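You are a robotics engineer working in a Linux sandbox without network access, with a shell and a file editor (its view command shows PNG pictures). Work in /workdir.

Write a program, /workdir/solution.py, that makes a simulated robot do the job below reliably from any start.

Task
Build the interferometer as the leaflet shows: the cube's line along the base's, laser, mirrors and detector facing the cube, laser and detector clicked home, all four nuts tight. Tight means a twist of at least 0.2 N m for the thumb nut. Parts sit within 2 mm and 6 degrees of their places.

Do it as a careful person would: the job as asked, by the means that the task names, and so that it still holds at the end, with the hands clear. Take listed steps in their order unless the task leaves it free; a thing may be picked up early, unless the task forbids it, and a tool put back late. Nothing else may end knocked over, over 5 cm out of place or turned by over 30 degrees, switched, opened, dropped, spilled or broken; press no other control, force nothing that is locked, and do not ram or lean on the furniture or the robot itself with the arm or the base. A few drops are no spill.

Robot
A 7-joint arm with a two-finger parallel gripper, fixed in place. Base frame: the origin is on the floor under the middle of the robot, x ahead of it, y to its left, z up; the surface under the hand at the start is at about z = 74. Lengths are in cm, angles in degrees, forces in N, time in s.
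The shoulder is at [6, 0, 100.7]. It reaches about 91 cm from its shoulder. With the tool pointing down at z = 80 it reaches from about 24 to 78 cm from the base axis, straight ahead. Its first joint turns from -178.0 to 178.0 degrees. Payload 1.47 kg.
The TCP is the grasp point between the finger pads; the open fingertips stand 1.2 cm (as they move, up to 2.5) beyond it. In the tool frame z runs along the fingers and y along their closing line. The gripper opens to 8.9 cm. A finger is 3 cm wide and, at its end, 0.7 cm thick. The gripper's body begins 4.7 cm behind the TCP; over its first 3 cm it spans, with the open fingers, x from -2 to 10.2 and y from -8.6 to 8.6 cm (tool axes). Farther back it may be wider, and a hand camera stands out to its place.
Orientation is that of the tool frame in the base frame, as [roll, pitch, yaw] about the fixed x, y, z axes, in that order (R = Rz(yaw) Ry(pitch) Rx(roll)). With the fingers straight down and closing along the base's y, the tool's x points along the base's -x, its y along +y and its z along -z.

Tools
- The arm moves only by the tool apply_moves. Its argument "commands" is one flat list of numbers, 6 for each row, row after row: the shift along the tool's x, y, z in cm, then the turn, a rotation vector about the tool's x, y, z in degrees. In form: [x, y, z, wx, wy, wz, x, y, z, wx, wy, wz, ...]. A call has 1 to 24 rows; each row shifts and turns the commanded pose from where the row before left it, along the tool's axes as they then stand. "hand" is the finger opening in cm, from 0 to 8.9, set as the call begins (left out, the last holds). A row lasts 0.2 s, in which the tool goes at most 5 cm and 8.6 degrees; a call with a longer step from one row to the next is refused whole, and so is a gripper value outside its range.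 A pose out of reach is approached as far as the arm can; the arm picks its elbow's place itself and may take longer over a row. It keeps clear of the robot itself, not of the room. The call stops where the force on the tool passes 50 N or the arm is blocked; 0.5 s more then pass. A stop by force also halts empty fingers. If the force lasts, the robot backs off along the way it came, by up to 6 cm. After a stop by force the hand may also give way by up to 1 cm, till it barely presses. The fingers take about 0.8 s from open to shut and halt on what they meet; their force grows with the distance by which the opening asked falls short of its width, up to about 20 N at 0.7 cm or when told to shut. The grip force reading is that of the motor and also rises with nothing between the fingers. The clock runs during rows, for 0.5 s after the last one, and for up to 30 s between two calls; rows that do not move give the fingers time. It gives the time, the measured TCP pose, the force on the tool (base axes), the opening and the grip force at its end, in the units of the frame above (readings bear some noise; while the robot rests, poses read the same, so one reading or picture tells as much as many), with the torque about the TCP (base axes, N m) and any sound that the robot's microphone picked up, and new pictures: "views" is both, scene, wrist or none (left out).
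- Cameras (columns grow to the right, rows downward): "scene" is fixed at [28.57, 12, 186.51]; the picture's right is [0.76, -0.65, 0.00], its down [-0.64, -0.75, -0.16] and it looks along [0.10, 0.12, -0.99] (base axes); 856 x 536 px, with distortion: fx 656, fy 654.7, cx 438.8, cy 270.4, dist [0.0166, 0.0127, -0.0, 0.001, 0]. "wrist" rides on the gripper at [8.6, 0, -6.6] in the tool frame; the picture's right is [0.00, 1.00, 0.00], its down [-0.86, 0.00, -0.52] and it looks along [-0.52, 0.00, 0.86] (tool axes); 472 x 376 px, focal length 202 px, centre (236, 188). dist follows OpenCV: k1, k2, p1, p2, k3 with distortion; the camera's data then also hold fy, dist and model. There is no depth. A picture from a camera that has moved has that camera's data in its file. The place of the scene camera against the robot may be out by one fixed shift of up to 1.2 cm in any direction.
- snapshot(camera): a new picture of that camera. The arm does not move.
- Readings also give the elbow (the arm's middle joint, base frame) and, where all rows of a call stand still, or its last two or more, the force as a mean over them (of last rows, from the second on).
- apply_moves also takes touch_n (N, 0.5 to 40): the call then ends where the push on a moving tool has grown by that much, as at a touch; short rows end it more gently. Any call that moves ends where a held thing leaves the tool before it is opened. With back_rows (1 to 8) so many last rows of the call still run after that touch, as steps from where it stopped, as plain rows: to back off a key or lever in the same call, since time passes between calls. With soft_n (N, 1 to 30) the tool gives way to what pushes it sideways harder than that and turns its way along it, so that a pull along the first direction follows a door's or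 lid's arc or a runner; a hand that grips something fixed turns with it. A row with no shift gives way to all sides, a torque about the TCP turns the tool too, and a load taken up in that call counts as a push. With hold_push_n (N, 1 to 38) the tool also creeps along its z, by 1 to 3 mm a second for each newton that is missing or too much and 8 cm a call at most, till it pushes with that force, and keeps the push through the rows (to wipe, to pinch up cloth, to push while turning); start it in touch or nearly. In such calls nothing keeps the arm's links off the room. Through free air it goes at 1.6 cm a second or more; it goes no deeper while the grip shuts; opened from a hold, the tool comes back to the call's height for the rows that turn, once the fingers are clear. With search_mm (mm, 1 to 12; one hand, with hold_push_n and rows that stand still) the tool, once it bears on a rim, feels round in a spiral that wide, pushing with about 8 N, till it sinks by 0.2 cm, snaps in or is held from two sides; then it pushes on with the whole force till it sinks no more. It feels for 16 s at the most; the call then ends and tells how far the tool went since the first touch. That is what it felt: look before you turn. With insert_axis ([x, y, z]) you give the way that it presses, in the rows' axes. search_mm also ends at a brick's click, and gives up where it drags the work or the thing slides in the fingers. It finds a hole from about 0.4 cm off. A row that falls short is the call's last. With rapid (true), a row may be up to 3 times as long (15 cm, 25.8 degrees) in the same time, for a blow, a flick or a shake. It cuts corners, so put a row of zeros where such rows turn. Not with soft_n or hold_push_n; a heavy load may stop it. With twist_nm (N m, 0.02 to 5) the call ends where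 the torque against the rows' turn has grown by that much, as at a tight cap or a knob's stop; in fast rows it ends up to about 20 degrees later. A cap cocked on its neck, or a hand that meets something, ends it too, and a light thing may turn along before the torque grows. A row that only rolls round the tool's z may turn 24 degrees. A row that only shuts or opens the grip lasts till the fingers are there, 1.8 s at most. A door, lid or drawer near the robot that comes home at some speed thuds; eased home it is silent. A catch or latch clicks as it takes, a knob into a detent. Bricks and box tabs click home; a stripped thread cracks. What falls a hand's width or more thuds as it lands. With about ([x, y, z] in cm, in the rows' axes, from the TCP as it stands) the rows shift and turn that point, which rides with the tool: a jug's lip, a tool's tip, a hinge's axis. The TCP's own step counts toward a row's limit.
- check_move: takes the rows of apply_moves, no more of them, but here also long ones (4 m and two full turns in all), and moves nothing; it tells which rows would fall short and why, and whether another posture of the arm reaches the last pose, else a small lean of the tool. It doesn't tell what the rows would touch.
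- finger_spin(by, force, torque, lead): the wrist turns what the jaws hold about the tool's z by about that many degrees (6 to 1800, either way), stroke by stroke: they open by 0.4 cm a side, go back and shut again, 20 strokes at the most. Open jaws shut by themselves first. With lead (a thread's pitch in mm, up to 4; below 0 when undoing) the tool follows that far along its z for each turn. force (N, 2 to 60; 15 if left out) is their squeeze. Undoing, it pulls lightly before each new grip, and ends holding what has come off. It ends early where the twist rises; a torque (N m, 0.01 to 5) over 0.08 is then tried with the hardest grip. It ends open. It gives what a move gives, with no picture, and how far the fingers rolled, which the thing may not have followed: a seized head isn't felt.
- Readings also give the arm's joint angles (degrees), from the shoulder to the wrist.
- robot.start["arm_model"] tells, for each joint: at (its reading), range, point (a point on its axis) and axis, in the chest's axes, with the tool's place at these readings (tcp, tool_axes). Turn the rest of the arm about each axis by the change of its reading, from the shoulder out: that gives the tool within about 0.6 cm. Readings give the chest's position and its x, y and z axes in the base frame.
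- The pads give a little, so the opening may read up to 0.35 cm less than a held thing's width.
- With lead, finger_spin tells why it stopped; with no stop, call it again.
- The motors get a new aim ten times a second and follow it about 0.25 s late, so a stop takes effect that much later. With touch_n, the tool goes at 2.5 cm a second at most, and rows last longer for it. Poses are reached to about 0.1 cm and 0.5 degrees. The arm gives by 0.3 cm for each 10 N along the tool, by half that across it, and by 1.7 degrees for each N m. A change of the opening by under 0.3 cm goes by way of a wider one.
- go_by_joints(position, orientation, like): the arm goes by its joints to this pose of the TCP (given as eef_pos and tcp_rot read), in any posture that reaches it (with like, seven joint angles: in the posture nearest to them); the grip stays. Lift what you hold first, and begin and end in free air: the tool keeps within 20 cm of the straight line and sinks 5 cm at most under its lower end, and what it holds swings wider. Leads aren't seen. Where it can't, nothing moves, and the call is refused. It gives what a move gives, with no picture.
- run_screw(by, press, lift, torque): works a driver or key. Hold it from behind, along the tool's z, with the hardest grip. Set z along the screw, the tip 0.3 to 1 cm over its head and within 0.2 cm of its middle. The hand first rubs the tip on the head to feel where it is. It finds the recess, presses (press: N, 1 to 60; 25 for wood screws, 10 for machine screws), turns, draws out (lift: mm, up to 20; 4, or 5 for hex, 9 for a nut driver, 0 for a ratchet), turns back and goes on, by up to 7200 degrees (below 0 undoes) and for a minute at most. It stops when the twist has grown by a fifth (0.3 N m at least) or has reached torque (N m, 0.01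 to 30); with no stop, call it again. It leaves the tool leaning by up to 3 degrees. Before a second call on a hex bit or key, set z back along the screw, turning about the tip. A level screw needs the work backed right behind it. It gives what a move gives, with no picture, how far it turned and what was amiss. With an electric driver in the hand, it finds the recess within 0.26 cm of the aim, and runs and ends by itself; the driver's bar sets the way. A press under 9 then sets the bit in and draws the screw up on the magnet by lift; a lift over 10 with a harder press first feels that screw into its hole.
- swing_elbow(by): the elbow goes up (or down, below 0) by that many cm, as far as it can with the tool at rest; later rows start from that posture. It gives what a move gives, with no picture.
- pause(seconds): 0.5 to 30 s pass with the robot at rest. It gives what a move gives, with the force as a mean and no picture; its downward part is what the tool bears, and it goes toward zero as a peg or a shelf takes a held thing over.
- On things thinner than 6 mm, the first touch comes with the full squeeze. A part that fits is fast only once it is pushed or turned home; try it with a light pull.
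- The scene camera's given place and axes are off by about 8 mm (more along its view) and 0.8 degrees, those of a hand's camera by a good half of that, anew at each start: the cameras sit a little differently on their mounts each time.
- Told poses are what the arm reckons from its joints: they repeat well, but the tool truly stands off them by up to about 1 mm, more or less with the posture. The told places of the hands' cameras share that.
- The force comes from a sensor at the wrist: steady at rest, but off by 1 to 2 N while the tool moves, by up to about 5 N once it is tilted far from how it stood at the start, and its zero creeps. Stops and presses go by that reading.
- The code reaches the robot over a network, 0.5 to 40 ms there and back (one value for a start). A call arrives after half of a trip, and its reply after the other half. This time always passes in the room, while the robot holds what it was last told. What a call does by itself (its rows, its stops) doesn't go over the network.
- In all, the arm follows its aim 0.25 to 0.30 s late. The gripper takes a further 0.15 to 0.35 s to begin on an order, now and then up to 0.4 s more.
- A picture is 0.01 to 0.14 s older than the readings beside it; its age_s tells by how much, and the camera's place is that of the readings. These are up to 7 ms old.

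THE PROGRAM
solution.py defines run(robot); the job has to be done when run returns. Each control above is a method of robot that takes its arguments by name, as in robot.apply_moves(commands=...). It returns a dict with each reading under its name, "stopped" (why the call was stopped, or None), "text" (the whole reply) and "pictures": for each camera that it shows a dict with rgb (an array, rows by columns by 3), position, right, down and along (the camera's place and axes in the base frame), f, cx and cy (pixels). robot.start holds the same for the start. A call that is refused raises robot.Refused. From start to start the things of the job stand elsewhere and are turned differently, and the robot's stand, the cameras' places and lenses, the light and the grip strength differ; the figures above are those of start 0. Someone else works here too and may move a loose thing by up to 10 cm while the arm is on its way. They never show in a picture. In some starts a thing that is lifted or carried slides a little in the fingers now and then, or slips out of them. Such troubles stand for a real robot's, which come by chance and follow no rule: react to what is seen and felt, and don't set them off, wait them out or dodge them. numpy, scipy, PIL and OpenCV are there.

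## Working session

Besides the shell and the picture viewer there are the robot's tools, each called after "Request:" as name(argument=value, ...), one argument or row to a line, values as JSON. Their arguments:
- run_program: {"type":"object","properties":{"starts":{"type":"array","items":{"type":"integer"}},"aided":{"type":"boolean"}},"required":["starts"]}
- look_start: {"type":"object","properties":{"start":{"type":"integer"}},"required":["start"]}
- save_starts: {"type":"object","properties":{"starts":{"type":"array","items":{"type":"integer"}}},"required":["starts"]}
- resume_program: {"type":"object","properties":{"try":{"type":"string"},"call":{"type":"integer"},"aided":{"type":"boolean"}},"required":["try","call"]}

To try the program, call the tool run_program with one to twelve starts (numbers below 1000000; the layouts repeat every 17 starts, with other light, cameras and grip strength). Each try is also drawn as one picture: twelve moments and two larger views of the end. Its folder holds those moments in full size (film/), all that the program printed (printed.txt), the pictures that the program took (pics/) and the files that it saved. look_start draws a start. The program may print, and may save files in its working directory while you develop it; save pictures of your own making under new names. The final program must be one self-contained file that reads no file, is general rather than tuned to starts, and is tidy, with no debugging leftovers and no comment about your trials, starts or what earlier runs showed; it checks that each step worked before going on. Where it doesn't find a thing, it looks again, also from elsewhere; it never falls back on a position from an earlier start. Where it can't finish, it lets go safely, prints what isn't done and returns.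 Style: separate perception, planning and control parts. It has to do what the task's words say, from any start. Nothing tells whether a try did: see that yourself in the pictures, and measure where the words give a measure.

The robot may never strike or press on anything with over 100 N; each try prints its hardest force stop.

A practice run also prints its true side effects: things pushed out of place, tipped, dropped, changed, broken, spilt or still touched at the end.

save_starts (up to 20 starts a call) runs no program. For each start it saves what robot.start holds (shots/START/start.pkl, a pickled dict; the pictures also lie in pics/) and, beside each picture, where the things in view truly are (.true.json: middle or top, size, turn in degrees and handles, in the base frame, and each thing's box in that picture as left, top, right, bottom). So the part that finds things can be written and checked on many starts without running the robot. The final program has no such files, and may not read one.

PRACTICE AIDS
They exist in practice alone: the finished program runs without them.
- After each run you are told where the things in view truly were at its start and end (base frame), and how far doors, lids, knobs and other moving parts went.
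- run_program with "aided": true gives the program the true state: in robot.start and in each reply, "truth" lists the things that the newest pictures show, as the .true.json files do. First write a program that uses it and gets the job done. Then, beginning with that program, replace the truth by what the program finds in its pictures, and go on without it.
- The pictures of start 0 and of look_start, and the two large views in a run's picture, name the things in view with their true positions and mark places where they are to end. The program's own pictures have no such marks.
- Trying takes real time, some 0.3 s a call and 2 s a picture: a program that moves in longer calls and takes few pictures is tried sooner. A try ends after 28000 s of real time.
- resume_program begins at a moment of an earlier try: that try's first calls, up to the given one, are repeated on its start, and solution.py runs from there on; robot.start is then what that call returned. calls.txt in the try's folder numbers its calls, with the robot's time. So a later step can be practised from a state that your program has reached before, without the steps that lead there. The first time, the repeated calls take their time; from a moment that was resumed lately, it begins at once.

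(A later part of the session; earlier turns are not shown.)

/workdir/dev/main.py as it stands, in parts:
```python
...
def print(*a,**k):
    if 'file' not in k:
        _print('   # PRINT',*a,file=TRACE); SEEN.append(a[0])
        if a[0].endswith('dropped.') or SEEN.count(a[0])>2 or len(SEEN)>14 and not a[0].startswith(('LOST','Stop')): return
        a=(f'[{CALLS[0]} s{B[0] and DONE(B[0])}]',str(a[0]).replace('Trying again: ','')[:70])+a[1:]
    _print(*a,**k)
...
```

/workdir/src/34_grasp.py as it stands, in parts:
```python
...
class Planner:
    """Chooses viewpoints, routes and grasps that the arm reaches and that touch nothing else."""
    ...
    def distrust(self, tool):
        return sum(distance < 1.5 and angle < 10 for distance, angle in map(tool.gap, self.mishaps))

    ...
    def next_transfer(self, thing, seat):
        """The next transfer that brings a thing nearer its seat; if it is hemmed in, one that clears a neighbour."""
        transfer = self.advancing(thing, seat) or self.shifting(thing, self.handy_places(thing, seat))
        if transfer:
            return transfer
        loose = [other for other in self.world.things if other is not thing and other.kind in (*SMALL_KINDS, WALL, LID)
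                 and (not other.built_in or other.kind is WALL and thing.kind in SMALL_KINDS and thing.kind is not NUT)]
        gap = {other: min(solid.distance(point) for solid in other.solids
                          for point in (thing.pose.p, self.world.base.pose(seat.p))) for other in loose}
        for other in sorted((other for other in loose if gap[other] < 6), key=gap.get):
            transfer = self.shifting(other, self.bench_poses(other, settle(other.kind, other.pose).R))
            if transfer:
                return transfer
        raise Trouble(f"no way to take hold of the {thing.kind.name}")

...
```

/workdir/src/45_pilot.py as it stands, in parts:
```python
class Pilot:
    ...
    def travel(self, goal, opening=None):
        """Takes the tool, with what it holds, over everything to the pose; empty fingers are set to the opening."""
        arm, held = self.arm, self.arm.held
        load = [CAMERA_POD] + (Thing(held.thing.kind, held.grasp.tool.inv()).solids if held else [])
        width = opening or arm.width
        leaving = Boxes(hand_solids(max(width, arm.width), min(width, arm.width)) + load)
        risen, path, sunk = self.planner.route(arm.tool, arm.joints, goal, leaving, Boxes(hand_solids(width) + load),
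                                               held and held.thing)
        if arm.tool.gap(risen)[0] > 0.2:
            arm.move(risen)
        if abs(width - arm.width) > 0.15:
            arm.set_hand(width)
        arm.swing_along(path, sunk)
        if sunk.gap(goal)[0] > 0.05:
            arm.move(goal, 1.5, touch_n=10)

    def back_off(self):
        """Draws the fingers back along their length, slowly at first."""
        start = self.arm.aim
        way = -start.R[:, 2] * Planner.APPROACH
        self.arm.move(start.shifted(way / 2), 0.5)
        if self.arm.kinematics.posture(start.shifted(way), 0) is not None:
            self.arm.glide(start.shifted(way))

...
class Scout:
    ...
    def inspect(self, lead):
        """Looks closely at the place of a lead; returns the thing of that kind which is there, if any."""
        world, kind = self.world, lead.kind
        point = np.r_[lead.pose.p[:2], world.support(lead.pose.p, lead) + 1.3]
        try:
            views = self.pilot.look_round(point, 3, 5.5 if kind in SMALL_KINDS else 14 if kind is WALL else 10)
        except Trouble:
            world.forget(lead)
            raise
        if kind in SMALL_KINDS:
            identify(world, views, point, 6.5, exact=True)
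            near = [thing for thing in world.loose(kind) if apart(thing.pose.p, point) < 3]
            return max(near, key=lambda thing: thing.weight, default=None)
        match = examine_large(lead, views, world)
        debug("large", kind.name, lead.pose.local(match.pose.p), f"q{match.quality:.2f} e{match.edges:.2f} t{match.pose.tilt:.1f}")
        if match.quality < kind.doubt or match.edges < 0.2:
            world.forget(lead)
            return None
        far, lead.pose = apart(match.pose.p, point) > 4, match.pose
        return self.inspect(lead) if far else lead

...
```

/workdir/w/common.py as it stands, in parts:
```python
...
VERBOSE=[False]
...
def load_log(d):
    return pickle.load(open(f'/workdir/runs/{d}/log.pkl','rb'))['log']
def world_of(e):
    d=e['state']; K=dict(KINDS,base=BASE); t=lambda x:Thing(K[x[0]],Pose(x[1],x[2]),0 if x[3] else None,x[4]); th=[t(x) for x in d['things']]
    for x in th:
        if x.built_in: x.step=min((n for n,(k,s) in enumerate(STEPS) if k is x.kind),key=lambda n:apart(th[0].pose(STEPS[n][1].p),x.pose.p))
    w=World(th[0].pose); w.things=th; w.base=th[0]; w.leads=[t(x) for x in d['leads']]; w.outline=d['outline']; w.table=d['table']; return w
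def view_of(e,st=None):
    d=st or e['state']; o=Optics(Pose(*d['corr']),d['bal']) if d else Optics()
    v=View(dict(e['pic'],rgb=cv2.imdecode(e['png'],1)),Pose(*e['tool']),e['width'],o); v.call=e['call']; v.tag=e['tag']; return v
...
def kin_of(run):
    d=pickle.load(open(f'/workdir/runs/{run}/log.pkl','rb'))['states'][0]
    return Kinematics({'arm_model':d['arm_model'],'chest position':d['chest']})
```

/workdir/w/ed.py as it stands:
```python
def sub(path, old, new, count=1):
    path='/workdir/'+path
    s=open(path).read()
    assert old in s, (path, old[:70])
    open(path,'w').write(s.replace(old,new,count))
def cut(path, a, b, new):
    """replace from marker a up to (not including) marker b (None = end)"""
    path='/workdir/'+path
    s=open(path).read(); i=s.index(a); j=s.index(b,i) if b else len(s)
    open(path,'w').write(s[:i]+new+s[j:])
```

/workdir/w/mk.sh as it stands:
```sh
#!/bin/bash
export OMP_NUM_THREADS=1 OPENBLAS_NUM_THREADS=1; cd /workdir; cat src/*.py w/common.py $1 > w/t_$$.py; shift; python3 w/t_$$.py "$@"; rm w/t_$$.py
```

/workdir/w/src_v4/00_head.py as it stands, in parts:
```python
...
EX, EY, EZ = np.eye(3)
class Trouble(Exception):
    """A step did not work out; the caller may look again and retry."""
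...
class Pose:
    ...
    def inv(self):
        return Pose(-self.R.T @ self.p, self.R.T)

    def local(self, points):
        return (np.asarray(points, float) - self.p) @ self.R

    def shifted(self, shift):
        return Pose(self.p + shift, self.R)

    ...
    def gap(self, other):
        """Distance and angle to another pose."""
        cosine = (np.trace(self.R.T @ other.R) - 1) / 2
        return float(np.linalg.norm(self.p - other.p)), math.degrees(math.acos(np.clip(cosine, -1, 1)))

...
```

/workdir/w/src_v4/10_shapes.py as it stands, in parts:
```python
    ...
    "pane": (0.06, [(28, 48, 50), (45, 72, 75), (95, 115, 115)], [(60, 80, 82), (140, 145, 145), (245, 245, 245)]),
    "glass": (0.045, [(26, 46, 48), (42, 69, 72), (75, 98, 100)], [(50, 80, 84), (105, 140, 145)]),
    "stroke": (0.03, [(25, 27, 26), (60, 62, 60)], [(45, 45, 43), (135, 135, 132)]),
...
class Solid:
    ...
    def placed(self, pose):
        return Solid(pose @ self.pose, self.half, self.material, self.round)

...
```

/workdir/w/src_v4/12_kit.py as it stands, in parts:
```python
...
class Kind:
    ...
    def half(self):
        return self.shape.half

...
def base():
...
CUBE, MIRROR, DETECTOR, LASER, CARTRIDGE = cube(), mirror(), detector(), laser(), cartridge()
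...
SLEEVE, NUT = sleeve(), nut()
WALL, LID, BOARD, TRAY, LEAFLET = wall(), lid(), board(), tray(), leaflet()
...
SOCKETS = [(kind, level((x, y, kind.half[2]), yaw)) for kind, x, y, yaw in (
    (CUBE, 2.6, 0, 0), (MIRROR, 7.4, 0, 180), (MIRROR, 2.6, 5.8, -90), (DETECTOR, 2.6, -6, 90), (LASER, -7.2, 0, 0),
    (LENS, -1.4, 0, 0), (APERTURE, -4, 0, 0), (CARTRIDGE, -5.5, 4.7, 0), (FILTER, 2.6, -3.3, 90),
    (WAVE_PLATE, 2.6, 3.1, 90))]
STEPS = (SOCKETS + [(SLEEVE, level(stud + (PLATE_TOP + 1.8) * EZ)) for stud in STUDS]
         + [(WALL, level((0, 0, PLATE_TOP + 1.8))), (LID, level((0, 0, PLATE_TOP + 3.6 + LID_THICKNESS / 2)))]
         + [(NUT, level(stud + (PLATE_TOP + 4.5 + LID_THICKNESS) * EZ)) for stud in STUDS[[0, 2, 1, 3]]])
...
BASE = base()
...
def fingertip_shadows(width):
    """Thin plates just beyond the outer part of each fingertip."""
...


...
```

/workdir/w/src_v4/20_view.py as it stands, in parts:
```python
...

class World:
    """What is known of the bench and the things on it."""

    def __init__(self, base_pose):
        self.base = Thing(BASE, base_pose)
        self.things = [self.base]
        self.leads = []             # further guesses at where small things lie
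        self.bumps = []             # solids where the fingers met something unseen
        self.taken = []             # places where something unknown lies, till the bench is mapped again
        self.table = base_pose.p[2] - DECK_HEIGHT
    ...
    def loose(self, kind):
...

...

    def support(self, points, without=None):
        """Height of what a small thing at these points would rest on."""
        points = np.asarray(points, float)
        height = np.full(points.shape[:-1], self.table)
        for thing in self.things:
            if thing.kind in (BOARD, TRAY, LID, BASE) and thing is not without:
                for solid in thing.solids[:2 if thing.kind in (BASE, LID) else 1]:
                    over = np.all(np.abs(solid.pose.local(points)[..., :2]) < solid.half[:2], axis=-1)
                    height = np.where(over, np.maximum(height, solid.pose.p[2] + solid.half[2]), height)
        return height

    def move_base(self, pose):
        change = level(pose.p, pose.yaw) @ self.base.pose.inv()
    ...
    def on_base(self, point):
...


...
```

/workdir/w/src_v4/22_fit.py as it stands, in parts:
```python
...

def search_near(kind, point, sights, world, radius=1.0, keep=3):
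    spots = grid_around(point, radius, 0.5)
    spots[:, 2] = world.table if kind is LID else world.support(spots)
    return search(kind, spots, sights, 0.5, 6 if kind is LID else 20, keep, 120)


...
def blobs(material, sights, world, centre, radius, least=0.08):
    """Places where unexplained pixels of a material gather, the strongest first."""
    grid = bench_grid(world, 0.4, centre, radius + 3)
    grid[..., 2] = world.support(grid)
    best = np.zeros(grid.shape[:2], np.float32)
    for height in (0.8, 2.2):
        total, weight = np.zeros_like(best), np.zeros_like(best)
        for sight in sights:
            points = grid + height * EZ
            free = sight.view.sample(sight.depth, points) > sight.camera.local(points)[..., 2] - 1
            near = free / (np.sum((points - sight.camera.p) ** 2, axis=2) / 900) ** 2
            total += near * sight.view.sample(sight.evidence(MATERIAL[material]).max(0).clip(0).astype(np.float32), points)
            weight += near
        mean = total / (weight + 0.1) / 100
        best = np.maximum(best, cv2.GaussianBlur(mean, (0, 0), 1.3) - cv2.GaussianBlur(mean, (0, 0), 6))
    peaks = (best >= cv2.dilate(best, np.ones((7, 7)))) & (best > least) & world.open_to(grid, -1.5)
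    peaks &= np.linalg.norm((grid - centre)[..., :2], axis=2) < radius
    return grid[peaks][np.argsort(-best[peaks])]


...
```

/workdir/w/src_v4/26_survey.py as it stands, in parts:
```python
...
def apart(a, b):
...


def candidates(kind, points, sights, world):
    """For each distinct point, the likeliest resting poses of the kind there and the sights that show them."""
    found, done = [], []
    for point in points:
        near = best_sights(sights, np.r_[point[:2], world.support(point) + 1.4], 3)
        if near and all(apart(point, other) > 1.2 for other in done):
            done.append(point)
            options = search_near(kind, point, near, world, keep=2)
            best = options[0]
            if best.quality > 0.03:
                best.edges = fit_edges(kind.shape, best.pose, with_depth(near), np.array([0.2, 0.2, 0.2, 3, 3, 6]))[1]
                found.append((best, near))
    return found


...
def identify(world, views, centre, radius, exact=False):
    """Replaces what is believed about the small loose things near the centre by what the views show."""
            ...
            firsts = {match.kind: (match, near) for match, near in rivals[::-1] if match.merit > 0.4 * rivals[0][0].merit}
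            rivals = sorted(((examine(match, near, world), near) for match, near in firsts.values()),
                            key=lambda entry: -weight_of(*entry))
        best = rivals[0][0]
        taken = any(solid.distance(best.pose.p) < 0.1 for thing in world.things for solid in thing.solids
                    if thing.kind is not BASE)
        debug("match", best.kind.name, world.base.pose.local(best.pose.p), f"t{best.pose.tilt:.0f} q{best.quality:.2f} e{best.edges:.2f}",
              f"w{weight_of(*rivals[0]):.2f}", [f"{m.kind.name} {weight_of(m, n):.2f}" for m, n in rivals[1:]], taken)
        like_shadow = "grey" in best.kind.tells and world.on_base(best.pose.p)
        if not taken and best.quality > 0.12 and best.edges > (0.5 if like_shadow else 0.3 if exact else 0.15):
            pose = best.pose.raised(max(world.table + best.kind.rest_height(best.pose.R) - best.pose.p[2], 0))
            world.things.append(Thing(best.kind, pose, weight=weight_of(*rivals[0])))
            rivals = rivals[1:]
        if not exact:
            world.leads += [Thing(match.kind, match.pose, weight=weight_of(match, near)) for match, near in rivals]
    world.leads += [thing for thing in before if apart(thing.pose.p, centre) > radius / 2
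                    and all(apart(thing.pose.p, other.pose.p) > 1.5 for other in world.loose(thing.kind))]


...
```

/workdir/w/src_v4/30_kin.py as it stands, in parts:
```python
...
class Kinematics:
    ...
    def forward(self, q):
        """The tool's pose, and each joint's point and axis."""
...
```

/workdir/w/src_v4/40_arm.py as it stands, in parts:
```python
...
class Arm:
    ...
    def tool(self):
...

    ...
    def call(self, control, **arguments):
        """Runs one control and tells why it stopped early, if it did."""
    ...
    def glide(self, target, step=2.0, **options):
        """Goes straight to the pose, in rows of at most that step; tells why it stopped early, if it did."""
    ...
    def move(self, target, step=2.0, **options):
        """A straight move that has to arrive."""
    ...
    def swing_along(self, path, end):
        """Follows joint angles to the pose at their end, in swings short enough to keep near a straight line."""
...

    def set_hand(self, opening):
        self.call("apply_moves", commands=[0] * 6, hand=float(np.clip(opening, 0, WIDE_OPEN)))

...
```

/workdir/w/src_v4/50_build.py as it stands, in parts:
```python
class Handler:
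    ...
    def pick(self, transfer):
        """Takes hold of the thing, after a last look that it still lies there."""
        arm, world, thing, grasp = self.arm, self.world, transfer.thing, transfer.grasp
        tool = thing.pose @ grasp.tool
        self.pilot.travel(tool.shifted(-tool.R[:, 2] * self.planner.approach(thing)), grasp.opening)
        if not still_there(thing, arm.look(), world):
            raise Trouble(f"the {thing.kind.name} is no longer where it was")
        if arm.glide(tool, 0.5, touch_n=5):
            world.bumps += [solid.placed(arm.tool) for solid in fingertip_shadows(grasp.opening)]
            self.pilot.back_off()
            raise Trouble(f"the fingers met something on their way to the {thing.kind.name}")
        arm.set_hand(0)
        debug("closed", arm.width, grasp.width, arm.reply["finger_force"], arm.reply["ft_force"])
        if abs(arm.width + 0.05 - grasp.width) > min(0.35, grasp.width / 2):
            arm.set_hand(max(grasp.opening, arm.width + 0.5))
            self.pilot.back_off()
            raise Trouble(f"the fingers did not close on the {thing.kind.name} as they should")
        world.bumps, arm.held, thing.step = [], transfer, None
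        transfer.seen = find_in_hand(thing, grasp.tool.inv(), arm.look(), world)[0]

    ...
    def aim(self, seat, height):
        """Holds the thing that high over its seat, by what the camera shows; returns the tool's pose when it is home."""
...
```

```bash
cd /workdir && PYTHONPATH=w python3 - <<'E'
from ed import *
sub('src/12_kit.py','[(50, 80, 84), (105, 140, 145)])','[(66, 80, 81), (96, 113, 117), (176, 205, 214), (220, 242, 250)])')
sub('src/20_view.py','''    def support(self, points, without=None):
        """Height of what a small thing at these points would rest on."""
        points = np.asarray(points, float)
        height = np.full(points.shape[:-1], self.table)
        for thing in self.things:
            if thing.kind in (BOARD, TRAY, LID, BASE) and thing is not without:
                for solid in thing.solids[:2 if thing.kind in (BASE, LID) else 1]:
                    over = np.all(np.abs(solid.pose.local(points)[..., :2]) < solid.half[:2], axis=-1)
                    height = np.where(over, np.maximum(height, solid.pose.p[2] + solid.half[2]), height)
        return height
''','''    def support(self, points, without=None):
        """Height of what a small thing at these points would rest on."""
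        solids = [solid for thing in self.things if thing.kind in (BOARD, TRAY, LID, BASE) and thing is not without
                  for solid in thing.solids[:2 if thing.kind is BASE else 1]]
        return top_under(points, solids, self.table, 0)

    def perch(self, points):
        """The same for a thing that has come down on a socket's rim, a built-in part or the lid's knob."""
        solids = self.base.solids[2:2 + len(SOCKETS)] + [thing.solids[thing.kind.handles[0]] for thing in self.things
                                                         if thing.kind is LID or thing.built_in and thing.kind is not WALL]
        return top_under(points, solids, self.support(points), 0.5)
''')
sub('src/20_view.py','''class World:
''','''def top_under(points, solids, lowest, margin):
    """Height of the highest of the upright solids that stand under the points, or within a margin of them."""
    height = np.full(np.shape(points)[:-1], lowest)
    for solid in solids:
        over = np.all(np.abs(solid.pose.local(points)[..., :2]) < solid.half[:2] + margin, axis=-1)
        height = np.where(over, np.maximum(height, solid.pose.p[2] + solid.half[2]), height)
    return height


class World:
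''')
sub('src/22_fit.py' if 'def search_near' in open('src/22_fit.py').read() else 'src/20_view.py','''    spots[:, 2] = world.table if kind is LID else world.support(spots)
''','''    if kind is LID:
        spots[:, 2] = world.table
    else:
        spots = np.unique(np.vstack([np.c_[spots[:, :2], height(spots)] for height in (world.support, world.perch)]), axis=0)
''')
sub('src/22_fit.py','''    for height in (0.8, 2.2):
        total, weight = np.zeros_like(best), np.zeros_like(best)
        for sight in sights:
            points = grid + height * EZ
''','''    for points in (grid + 0.8 * EZ, np.dstack([grid[..., :2], world.perch(grid) + 0.8]), grid + 2.2 * EZ):
        total, weight = np.zeros_like(best), np.zeros_like(best)
        for sight in sights:
''')
sub('src/26_survey.py','np.r_[point[:2], world.support(point) + 1.4]','np.r_[point[:2], world.perch(point) + 1.4]')
sub('src/26_survey.py','''        like_shadow = "grey" in best.kind.tells and world.on_base(best.pose.p)
        if not taken and best.quality > 0.12 and best.edges > (0.5 if like_shadow else 0.3 if exact else 0.15):
''','''        like_shadow = "grey" in best.kind.tells and world.on_base(best.pose.p) and best.edges + best.quality / 3 < 0.56
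        if not taken and not like_shadow and best.quality > 0.12 and best.edges > (0.3 if exact else 0.15):
''')
sub('src/45_pilot.py','point = np.r_[lead.pose.p[:2], world.support(lead.pose.p, lead) + 1.3]','point = lead.pose.p + max(world.support(lead.pose.p, lead) + 1.3 - lead.pose.p[2], 0) * EZ')
sub('src/40_arm.py','''    def set_hand(self''','''    def carry_along(self, path, end):
        """Goes the same way at a walking pace of the fingers, so that a thing which slips is not flung."""
        poses = [self.kinematics.forward(q)[0] for q in np.linspace(path[0], path[-1], 6 * len(path))[:-1]] + [end]
        marks = [self.aim]
        for pose, following in zip(poses, poses[1:]):
            if max(np.divide(marks[-1].gap(following), (2.5, 7.5))) > 1:
                marks.append(pose)
        marks.append(end)
        rows = [np.r_[step.p, Rotation.from_matrix(step.R).as_rotvec(degrees=True)]
                for step in (a.inv() @ b for a, b in zip(marks, marks[1:]))]
        stopped = None
        while rows and not stopped:
            stopped, rows = self.call("apply_moves", commands=np.ravel(rows[:24]).tolist()), rows[24:]
        self.aim = self.tool if stopped else end
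        debug("carried", self.joints - path[-1], self.tool.gap(end))
        if not self.holding or stopped and "reach" not in stopped:
            raise Trouble(f"carrying was broken off: {stopped or 'the fingers are empty'}")
        if stopped or np.abs(self.joints - path[-1]).max() > 15:
            self.swing_along(np.linspace(self.joints, path[-1], 8), end)

    def set_hand(self''')
sub('src/40_arm.py','Goes the same way at a walking pace of the fingers, so','Goes the same way slowly, so')
sub('src/45_pilot.py','''        arm.swing_along(path, sunk)
''','''        (arm.carry_along if held else arm.swing_along)(path, sunk)
''')
sub('src/50_build.py','''        if arm.glide(tool, 0.5, touch_n=5):
            world.bumps += [solid.placed(arm.tool) for solid in fingertip_shadows(grasp.opening)]
            self.pilot.back_off()
            raise Trouble(f"the fingers met something on their way to the {thing.kind.name}")
''','''        if arm.glide(tool, 0.5, touch_n=5):
            world.bumps += [solid.placed(arm.tool) for solid in fingertip_shadows(grasp.opening)]
            if arm.tool.gap(tool)[0] > 0.5 or not self.planner.distrust(thing.pose @ grasp.tool) and transfer.final:
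                self.pilot.back_off()
                raise Trouble(f"the fingers met something on their way to the {thing.kind.name}")
            arm.move(arm.aim.shifted(-0.1 * tool.R[:, 2]), 0.1)
            grasp = transfer.grasp = replace(grasp, tool=thing.pose.inv() @ arm.tool)
''')
sub('src/34_grasp.py','''        raise Trouble(f"no way to take hold''','''        self.world.bumps = []
        raise Trouble(f"no way to take hold''')
E
cat > w/a1.py <<'E'
VERBOSE[0]=True
def debug(*a):
    if a[0]=='match' and a[1]==KIND[0]: print('  ',*a)
KIND=[0]
for run,pt,kind,st,c0 in (('021_start138',(39.5,47.2,77.4),CUBE,0,62),('021_start140',(47.1,7.6,75),CUBE,0,62),('021_start147',(49.8,37.4,79.7),CARTRIDGE,7,373),('020_start119',None,NUT,18,1353),('019_start101',None,SLEEVE,0,0))[:4]:
    L=[e for e in load_log(run) if e['call']>c0]; KIND[0]=kind.name
    for tag,r,ex in (('inspect',6.5,True),('search_round',14,False)):
        E=[e for e in L if e['tag'].endswith(tag)][:3]; W=world_of(E[-1]); V=[view_of(e) for e in E]; p=np.array(pt) if pt else W.base.pose((0,0,6.8)); print(run,tag,[v.call for v in V],'true',W.base.pose.local(p))
        identify(W,V,p,r,ex)
    th=min(W.loose(kind),key=lambda t:apart(t.pose.p,p),default=None)
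    if th:
        t0=time.time(); t=Planner(kin_of(run),W).next_transfer(th,STEPS[st][1]); print('  plan',t.thing.kind.name,t.final,round(t.origin.tilt),round(time.time()-t0))
E
w/mk.sh w/a1.py | cut -c1-140
```

```text
021_start138 inspect [70, 72, 74] true [-5.44  4.76  1.63]
021_start138 search_round [76, 78, 80] true [-5.44  4.76  1.63]
   match cube [-5.51  5.25  1.1 ] t0 q0.11 e0.63 w0.80 [] False
021_start140 inspect [69, 71, 73] true [ -7.49 -14.42  -0.84]
021_start140 search_round [75, 77, 79] true [ -7.49 -14.42  -0.84]
021_start147 inspect [381, 383, 385] true [-6.07  0.29  4.01]
   match cartridge [-2.35 -2.35  1.33] t90 q0.21 e0.23 w1.48 [] False
021_start147 search_round [387, 389, 391] true [-6.07  0.29  4.01]
   match cartridge [-6.51 -1.03  1.1 ] t90 q0.28 e0.35 w2.07 ['cartridge 1.90', 'sleeve 1.50', 'cartridge 1.39'] True
   match cartridge [-2.58 -2.13  1.1 ] t90 q0.17 e0.30 w1.14 ['cartridge 1.13'] False
   match cartridge [4.4  4.45 1.1 ] t90 q0.12 e0.27 w0.86 ['sleeve 0.56'] False
020_start119 inspect [1358, 1360, 1362] true [0.  0.  6.8]
   match nut [-0.02  0.13  7.13] t0 q0.57 e0.67 w10.70 [] False
   match nut [-2.82  3.1   4.77] t9 q0.49 e0.69 w8.14 [] False
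020_start119 search_round [1364, 1366, 1368] true [0.  0.  6.8]
   match nut [-0.35  0.11  6.8 ] t0 q0.69 e0.63 w9.91 ['nut 9.71', 'nut 2.25'] False
   match nut [-4.48  1.88  4.6 ] t0 q1.01 e0.39 w8.50 [] False
  plan nut True 0 0Traceback (most recent call last):
  File "<stdin>", line 2, in <module>
  File "/workdir/w/ed.py", line 4, in sub
    assert old in s, (path, old[:70])
           ^^^^^^^^
AssertionError: ('/workdir/src/12_kit.py', '[(50, 80, 84), (105, 140, 145)])')
```

```bash
cd /workdir && cat >> w/ed.py <<'E'
import glob
def rep(old,new):
    hits=[p for p in sorted(glob.glob('/workdir/src/*.py')) if old in open(p).read()]
    if len(hits)!=1 or open(hits[0]).read().count(old)!=1: print('!!! NOT APPLIED',len(hits),old[:80]); return
    sub(hits[0][9:],old,new)
E
PYTHONPATH=w python3 - <<'E'
from ed import *
rep('[(50, 80, 84), (105, 140, 145)])','[(66, 80, 81), (96, 113, 117), (176, 205, 214), (220, 242, 250)])')
rep('''        points = np.asarray(points, float)
        height = np.full(points.shape[:-1], self.table)
        for thing in self.things:
            if thing.kind in (BOARD, TRAY, LID, BASE) and thing is not without:
                for solid in thing.solids[:2 if thing.kind in (BASE, LID) else 1]:
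                    over = np.all(np.abs(solid.pose.local(points)[..., :2]) < solid.half[:2], axis=-1)
                    height = np.where(over, np.maximum(height, solid.pose.p[2] + solid.half[2]), height)
        return height
''','''        solids = [solid for thing in self.things if thing.kind in (BOARD, TRAY, LID, BASE) and thing is not without
                  for solid in thing.solids[:2 if thing.kind is BASE else 1]]
        return top_under(points, solids, self.table, 0)

    def perch(self, points):
        """The same for a thing that has come down on a socket's rim, a built-in part or the lid's knob."""
        tops = [thing.solids[thing.kind.handles[0]] for thing in self.things
                if thing.kind is LID or thing.built_in and thing.kind is not WALL]
        return top_under(points, self.base.solids[2:2 + len(SOCKETS)] + tops, self.support(points), 0.5)
''')
rep('''class World:
''','''def top_under(points, solids, lowest, margin):
    """Height of the highest of the upright solids that stand under the points, or within a margin of them."""
    height = np.full(np.shape(points)[:-1], lowest)
    for solid in solids:
        over = np.all(np.abs(solid.pose.local(points)[..., :2]) < solid.half[:2] + margin, axis=-1)
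        height = np.where(over, np.maximum(height, solid.pose.p[2] + solid.half[2]), height)
    return height


class World:
''')
rep('''    spots[:, 2] = world.table if kind is LID else world.support(spots)
''','''    heights = [np.full(len(spots), world.table)] if kind is LID else [world.support(spots), world.perch(spots)]
    spots = np.unique(np.vstack([np.c_[spots[:, :2], height] for height in heights]), axis=0)
''')
rep('''    for height in (0.8, 2.2):
        total, weight = np.zeros_like(best), np.zeros_like(best)
        for sight in sights:
            points = grid + height * EZ
''','''    for points in (grid + 0.8 * EZ, grid + 2.2 * EZ, np.dstack([grid[..., :2], world.perch(grid) + 1.4])):
        total, weight = np.zeros_like(best), np.zeros_like(best)
        for sight in sights:
''')
rep('np.r_[point[:2], world.support(point) + 1.4]','np.r_[point[:2], world.perch(point) + 1.4]')
rep('''        like_shadow = "grey" in best.kind.tells and world.on_base(best.pose.p)
        if not taken and best.quality > 0.12 and best.edges > (0.5 if like_shadow else 0.3 if exact else 0.15):
''','''        like_shadow = "grey" in best.kind.tells and world.on_base(best.pose.p) and best.edges + best.quality / 3 < 0.56
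        if not taken and not like_shadow and best.quality > 0.12 and best.edges > (0.3 if exact else 0.15):
''')
rep('point = np.r_[lead.pose.p[:2], world.support(lead.pose.p, lead) + 1.3]','point = lead.pose.p + max(world.support(lead.pose.p, lead) + 1.3 - lead.pose.p[2], 0) * EZ')
rep('''    def set_hand(self''','''    def carry_along(self, path, end):
        """Goes the same way slowly, so that a thing which slips is not flung."""
        poses = [self.kinematics.forward(q)[0] for q in np.linspace(path[0], path[-1], 6 * len(path))[:-1]] + [end]
        marks = [self.aim]
        for pose, following in zip(poses, poses[1:]):
            if max(np.divide(marks[-1].gap(following), (2.5, 7.5))) > 1:
                marks.append(pose)
        marks.append(end)
        rows = [np.r_[step.p, Rotation.from_matrix(step.R).as_rotvec(degrees=True)]
                for step in (a.inv() @ b for a, b in zip(marks, marks[1:]))]
        stopped = None
        while rows and not stopped:
            stopped, rows = self.call("apply_moves", commands=np.ravel(rows[:24]).tolist()), rows[24:]
        self.aim = self.tool if stopped else end
        debug("carried", self.joints - path[-1], np.round(self.tool.gap(end), 2))
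        if not self.holding or stopped and "reach" not in stopped:
            raise Trouble(f"carrying was broken off: {stopped or 'the fingers are empty'}")
        if stopped or np.abs(self.joints - path[-1]).max() > 15:
            self.swing_along(np.linspace(self.joints, path[-1], 8), end)

    def set_hand(self''')
rep('''        arm.swing_along(path, sunk)
''','''        (arm.carry_along if held else arm.swing_along)(path, sunk)
''')
rep('''            self.pilot.back_off()
            raise Trouble(f"the fingers met something on their way to the {thing.kind.name}")
''','''            if arm.tool.gap(tool)[0] > 0.5:
                self.pilot.back_off()
                raise Trouble(f"the fingers met something on their way to the {thing.kind.name}")
            short = tool.R[:, 2] * (tool.local(arm.tool.p)[2] - 0.12)       # near enough: it takes hold a little higher
            arm.move(tool.shifted(short))
            grasp = transfer.grasp = replace(grasp, tool=thing.pose.inv() @ arm.aim)
''')
rep('''        raise Trouble(f"no way to take hold''','''        self.world.bumps = []
        raise Trouble(f"no way to take hold''')
E
w/mk.sh w/a1.py | cut -c1-140
```

```text
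021_start138 inspect [70, 72, 74] true [-5.44  4.76  1.63]
   match cube [-5.46  4.81  1.59] t23 q0.28 e0.75 w2.73 ['sleeve 1.19', 'cartridge 0.79'] False
021_start138 search_round [76, 78, 80] true [-5.44  4.76  1.63]
   match cube [-5.45  5.21  1.6 ] t0 q0.09 e0.39 w0.54 ['cube 0.52'] False
021_start140 inspect [69, 71, 73] true [ -7.49 -14.42  -0.84]
   match cube [ -7.61 -14.47  -0.79] t90 q0.56 e0.64 w7.05 [] False
021_start140 search_round [75, 77, 79] true [ -7.49 -14.42  -0.84]
   match cube [ -7.65 -14.55  -0.8 ] t90 q0.38 e0.42 w3.60 [] False
  plan cube False 90 12
021_start147 inspect [381, 383, 385] true [-6.07  0.29  4.01]
   match cartridge [-6.2   0.22  4.  ] t0 q0.71 e0.48 w5.77 ['sleeve 2.46'] False
   match cartridge [-2.35 -2.35  1.33] t90 q0.21 e0.23 w1.48 [] False
021_start147 search_round [387, 389, 391] true [-6.07  0.29  4.01]
   match cartridge [-6.22  0.07  3.9 ] t180 q0.38 e0.60 w2.91 ['sleeve 1.56', 'cartridge 1.39', 'cartridge 1.00', 'nut 0.27'] False
   match cartridge [ 3.99 -4.57  3.9 ] t90 q0.09 e0.28 w1.75 [] False
   match cartridge [-2.55 -2.13  1.1 ] t90 q0.17 e0.30 w1.13 [] False
   match cartridge [3.03 4.1  3.9 ] t90 q0.12 e0.24 w0.82 ['sleeve 0.75'] False
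   match cartridge [ 6.77 -0.35  1.3 ] t180 q0.06 e0.35 w0.61 [] True
  plan cartridge False 180 2
020_start119 inspect [1358, 1360, 1362] true [0.  0.  6.8]
   match nut [-0.19  0.11  7.01] t0 q0.57 e0.66 w10.70 [] False
   match nut [-2.82  3.1   4.77] t9 q0.49 e0.69 w8.14 [] False
020_start119 search_round [1364, 1366, 1368] true [0.  0.  6.8]
   match nut [-0.31  0.1   6.8 ] t0 q0.69 e0.63 w9.89 ['nut 3.04'] False
  plan nut True 0 0
```

```bash
cd /workdir && ls -la src dev w | head -120 && cat build.sh && wc -l src/*.py
```

```text
dev:
total 44
drwxr-xr-x  2 agent agent 4096 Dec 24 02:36 .
drwxr-xr-x 11 agent agent 4096 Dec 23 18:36 ..
-rw-r--r--  1 agent agent 2702 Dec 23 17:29 collect.py
-rw-r--r--  1 agent agent  768 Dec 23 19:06 e_push.py
-rw-r--r--  1 agent agent  837 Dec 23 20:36 e_sw.py
-rw-r--r--  1 agent agent  978 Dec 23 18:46 e_track.py
-rw-r--r--  1 agent agent  840 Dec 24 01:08 exp_drop.py
-rw-r--r--  1 agent agent 1568 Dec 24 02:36 exp_drop2.py
-rw-r--r--  1 agent agent 1326 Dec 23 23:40 exp_nut.py
-rw-r--r--  1 agent agent 4472 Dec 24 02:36 main.py

src:
total 160
drwxr-xr-x  2 agent agent  4096 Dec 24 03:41 .
drwxr-xr-x 11 agent agent  4096 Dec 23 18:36 ..
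-rw-r--r--  1 agent agent  3359 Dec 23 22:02 00_head.py
-rw-r--r--  1 agent agent 10693 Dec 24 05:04 10_shapes.py
-rw-r--r--  1 agent agent 11821 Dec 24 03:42 12_kit.py
-rw-r--r--  1 agent agent 13541 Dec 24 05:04 20_view.py
-rw-r--r--  1 agent agent 11226 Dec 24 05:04 22_fit.py
-rw-r--r--  1 agent agent  5314 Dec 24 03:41 24_base.py
-rw-r--r--  1 agent agent 17864 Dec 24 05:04 26_survey.py
-rw-r--r--  1 agent agent  3978 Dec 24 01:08 30_kin.py
-rw-r--r--  1 agent agent  2828 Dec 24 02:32 32_clear.py
-rw-r--r--  1 agent agent 19752 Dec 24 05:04 34_grasp.py
-rw-r--r--  1 agent agent  7341 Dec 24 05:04 40_arm.py
-rw-r--r--  1 agent agent  9518 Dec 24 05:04 45_pilot.py
-rw-r--r--  1 agent agent 13851 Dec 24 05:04 50_build.py
-rw-r--r--  1 agent agent   461 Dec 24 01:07 60_run.py

w:
total 22832
drwxr-xr-x  7 agent agent    4096 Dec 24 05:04 .
drwxr-xr-x 11 agent agent    4096 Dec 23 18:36 ..
-rw-r--r--  1 agent agent     958 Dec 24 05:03 a1.py
-rw-r--r--  1 agent agent     487 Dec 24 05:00 a2.py
-rw-r--r--  1 agent agent     645 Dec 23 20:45 an1.py
-rw-r--r--  1 agent agent    2732 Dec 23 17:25 cal0.py
-rw-r--r--  1 agent agent    1117 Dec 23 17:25 cal1.py
-rw-r--r--  1 agent agent    2799 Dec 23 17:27 cal2.py
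-rw-r--r--  1 agent agent    7220 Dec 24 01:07 common.py
-rw-r--r--  1 agent agent     837 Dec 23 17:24 crops.py
-rw-r--r--  1 agent agent    3565 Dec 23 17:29 dots.py
-rw-r--r--  1 agent agent     670 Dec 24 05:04 ed.py
-rw-r--r--  1 agent agent    3583 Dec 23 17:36 edges.py
-rw-r--r--  1 agent agent    1055 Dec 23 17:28 findbase.py
-rw-r--r--  1 agent agent     403 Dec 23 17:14 geo.py
-rw-r--r--  1 agent agent  474376 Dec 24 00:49 handa.pkl
-rw-r--r--  1 agent agent  429470 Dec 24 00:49 handb.pkl
-rw-r--r--  1 agent agent     581 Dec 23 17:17 kin0.py
-rw-r--r--  1 agent agent     687 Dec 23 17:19 leaf.py
-rw-r--r--  1 agent agent    4171 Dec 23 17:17 lib0.py
-rw-r--r--  1 agent agent    1050 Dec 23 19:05 logv.py
-rw-r--r--  1 agent agent  528172 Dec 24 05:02 m.png
-rw-r--r--  1 agent agent  225541 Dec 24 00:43 m2.png
-rwxr-xr-x  1 agent agent     159 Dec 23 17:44 mk.sh
-rw-r--r--  1 agent agent     854 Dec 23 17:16 mont.py
-rw-r--r--  1 agent agent     596 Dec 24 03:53 o1.txt
-rw-r--r--  1 agent agent     452 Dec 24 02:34 o2.txt
-rw-r--r--  1 agent agent     447 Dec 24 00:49 p1.py
-rw-r--r--  1 agent agent  641658 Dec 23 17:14 sc0.png
-rw-r--r--  1 agent agent  646640 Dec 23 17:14 sc1.png
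-rw-r--r--  1 agent agent  620490 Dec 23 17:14 sc10.png
-rw-r--r--  1 agent agent  696994 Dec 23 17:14 sc11.png
-rw-r--r--  1 agent agent  643927 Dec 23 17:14 sc12.png
-rw-r--r--  1 agent agent  569237 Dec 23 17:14 sc13.png
-rw-r--r--  1 agent agent  641487 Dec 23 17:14 sc14.png
-rw-r--r--  1 agent agent  637688 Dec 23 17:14 sc15.png
-rw-r--r--  1 agent agent  697630 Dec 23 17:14 sc16.png
-rw-r--r--  1 agent agent  562130 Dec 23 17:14 sc2.png
-rw-r--r--  1 agent agent  681205 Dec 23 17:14 sc3.png
-rw-r--r--  1 agent agent  585066 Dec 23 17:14 sc4.png
-rw-r--r--  1 agent agent  562401 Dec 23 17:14 sc5.png
-rw-r--r--  1 agent agent  570548 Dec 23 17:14 sc6.png
-rw-r--r--  1 agent agent  659261 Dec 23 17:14 sc7.png
-rw-r--r--  1 agent agent  663094 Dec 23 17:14 sc8.png
-rw-r--r--  1 agent agent  592423 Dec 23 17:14 sc9.png
-rw-r--r--  1 agent agent   11296 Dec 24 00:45 seata.pkl
-rw-r--r--  1 agent agent   10633 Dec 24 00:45 seatb.pkl
-rw-r--r--  1 agent agent     930 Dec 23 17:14 sheet.py
-rw-r--r--  1 agent agent 2568389 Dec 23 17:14 sheet0.png
-rw-r--r--  1 agent agent 2399407 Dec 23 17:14 sheet1.png
-rw-r--r--  1 agent agent 2597156 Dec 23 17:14 sheet2.png
-rw-r--r--  1 agent agent 2509040 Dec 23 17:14 sheet3.png
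-rw-r--r--  1 agent agent  714342 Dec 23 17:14 sheet4.png
drwxr-xr-x  2 agent agent    4096 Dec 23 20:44 src_v1
drwxr-xr-x  2 agent agent    4096 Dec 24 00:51 src_v2
drwxr-xr-x  2 agent agent    4096 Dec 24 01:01 src_v2b
drwxr-xr-x  2 agent agent    4096 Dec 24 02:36 src_v3
drwxr-xr-x  2 agent agent    4096 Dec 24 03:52 src_v4
-rw-r--r--  1 agent agent   14477 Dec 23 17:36 t.py
-rw-r--r--  1 agent agent     657 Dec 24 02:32 t1.py
-rw-r--r--  1 agent agent     725 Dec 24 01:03 t2.py
-rw-r--r--  1 agent agent     783 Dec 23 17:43 t_big.py
-rw-r--r--  1 agent agent    1149 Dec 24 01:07 t_plan.py
-rw-r--r--  1 agent agent    1687 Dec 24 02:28 t_rest.py
-rw-r--r--  1 agent agent    1044 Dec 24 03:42 t_seat.py
-rw-r--r--  1 agent agent    1328 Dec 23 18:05 t_small.py
-rw-r--r--  1 agent agent    1111 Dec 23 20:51 t_survey.py
-rwxr-xr-x  1 agent agent     511 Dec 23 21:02 tr.sh
-rw-r--r--  1 agent agent     608 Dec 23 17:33 truth.py
#!/bin/bash
# ./build.sh STOP [run_dir step] [experiment.py] : development build
cd /workdir; cat src/*.py dev/main.py > solution.py
echo "STOP=${1:-99}; RESUME=None; EXPERIMENT=None" >> solution.py
if [ -n "$2" ] && [ "$2" != - ]; then python3 -c "
import pickle,base64,sys
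d=pickle.load(open('$2/log.pkl','rb'))['states'][$3]; print('resume at call',d['call'],file=sys.stderr); print('RESUME=',base64.b64encode(pickle.dumps(d)))" >> solution.py; fi
[ -n "$4" ] && cat $4 >> solution.py
python3 -m py_compile solution.py
   116 src/00_head.py
   188 src/10_shapes.py
   235 src/12_kit.py
   274 src/20_view.py
   203 src/22_fit.py
   101 src/24_base.py
   300 src/26_survey.py
    90 src/30_kin.py
    58 src/32_clear.py
   349 src/34_grasp.py
   139 src/40_arm.py
   200 src/45_pilot.py
   284 src/50_build.py
    14 src/60_run.py
  2551 total
```

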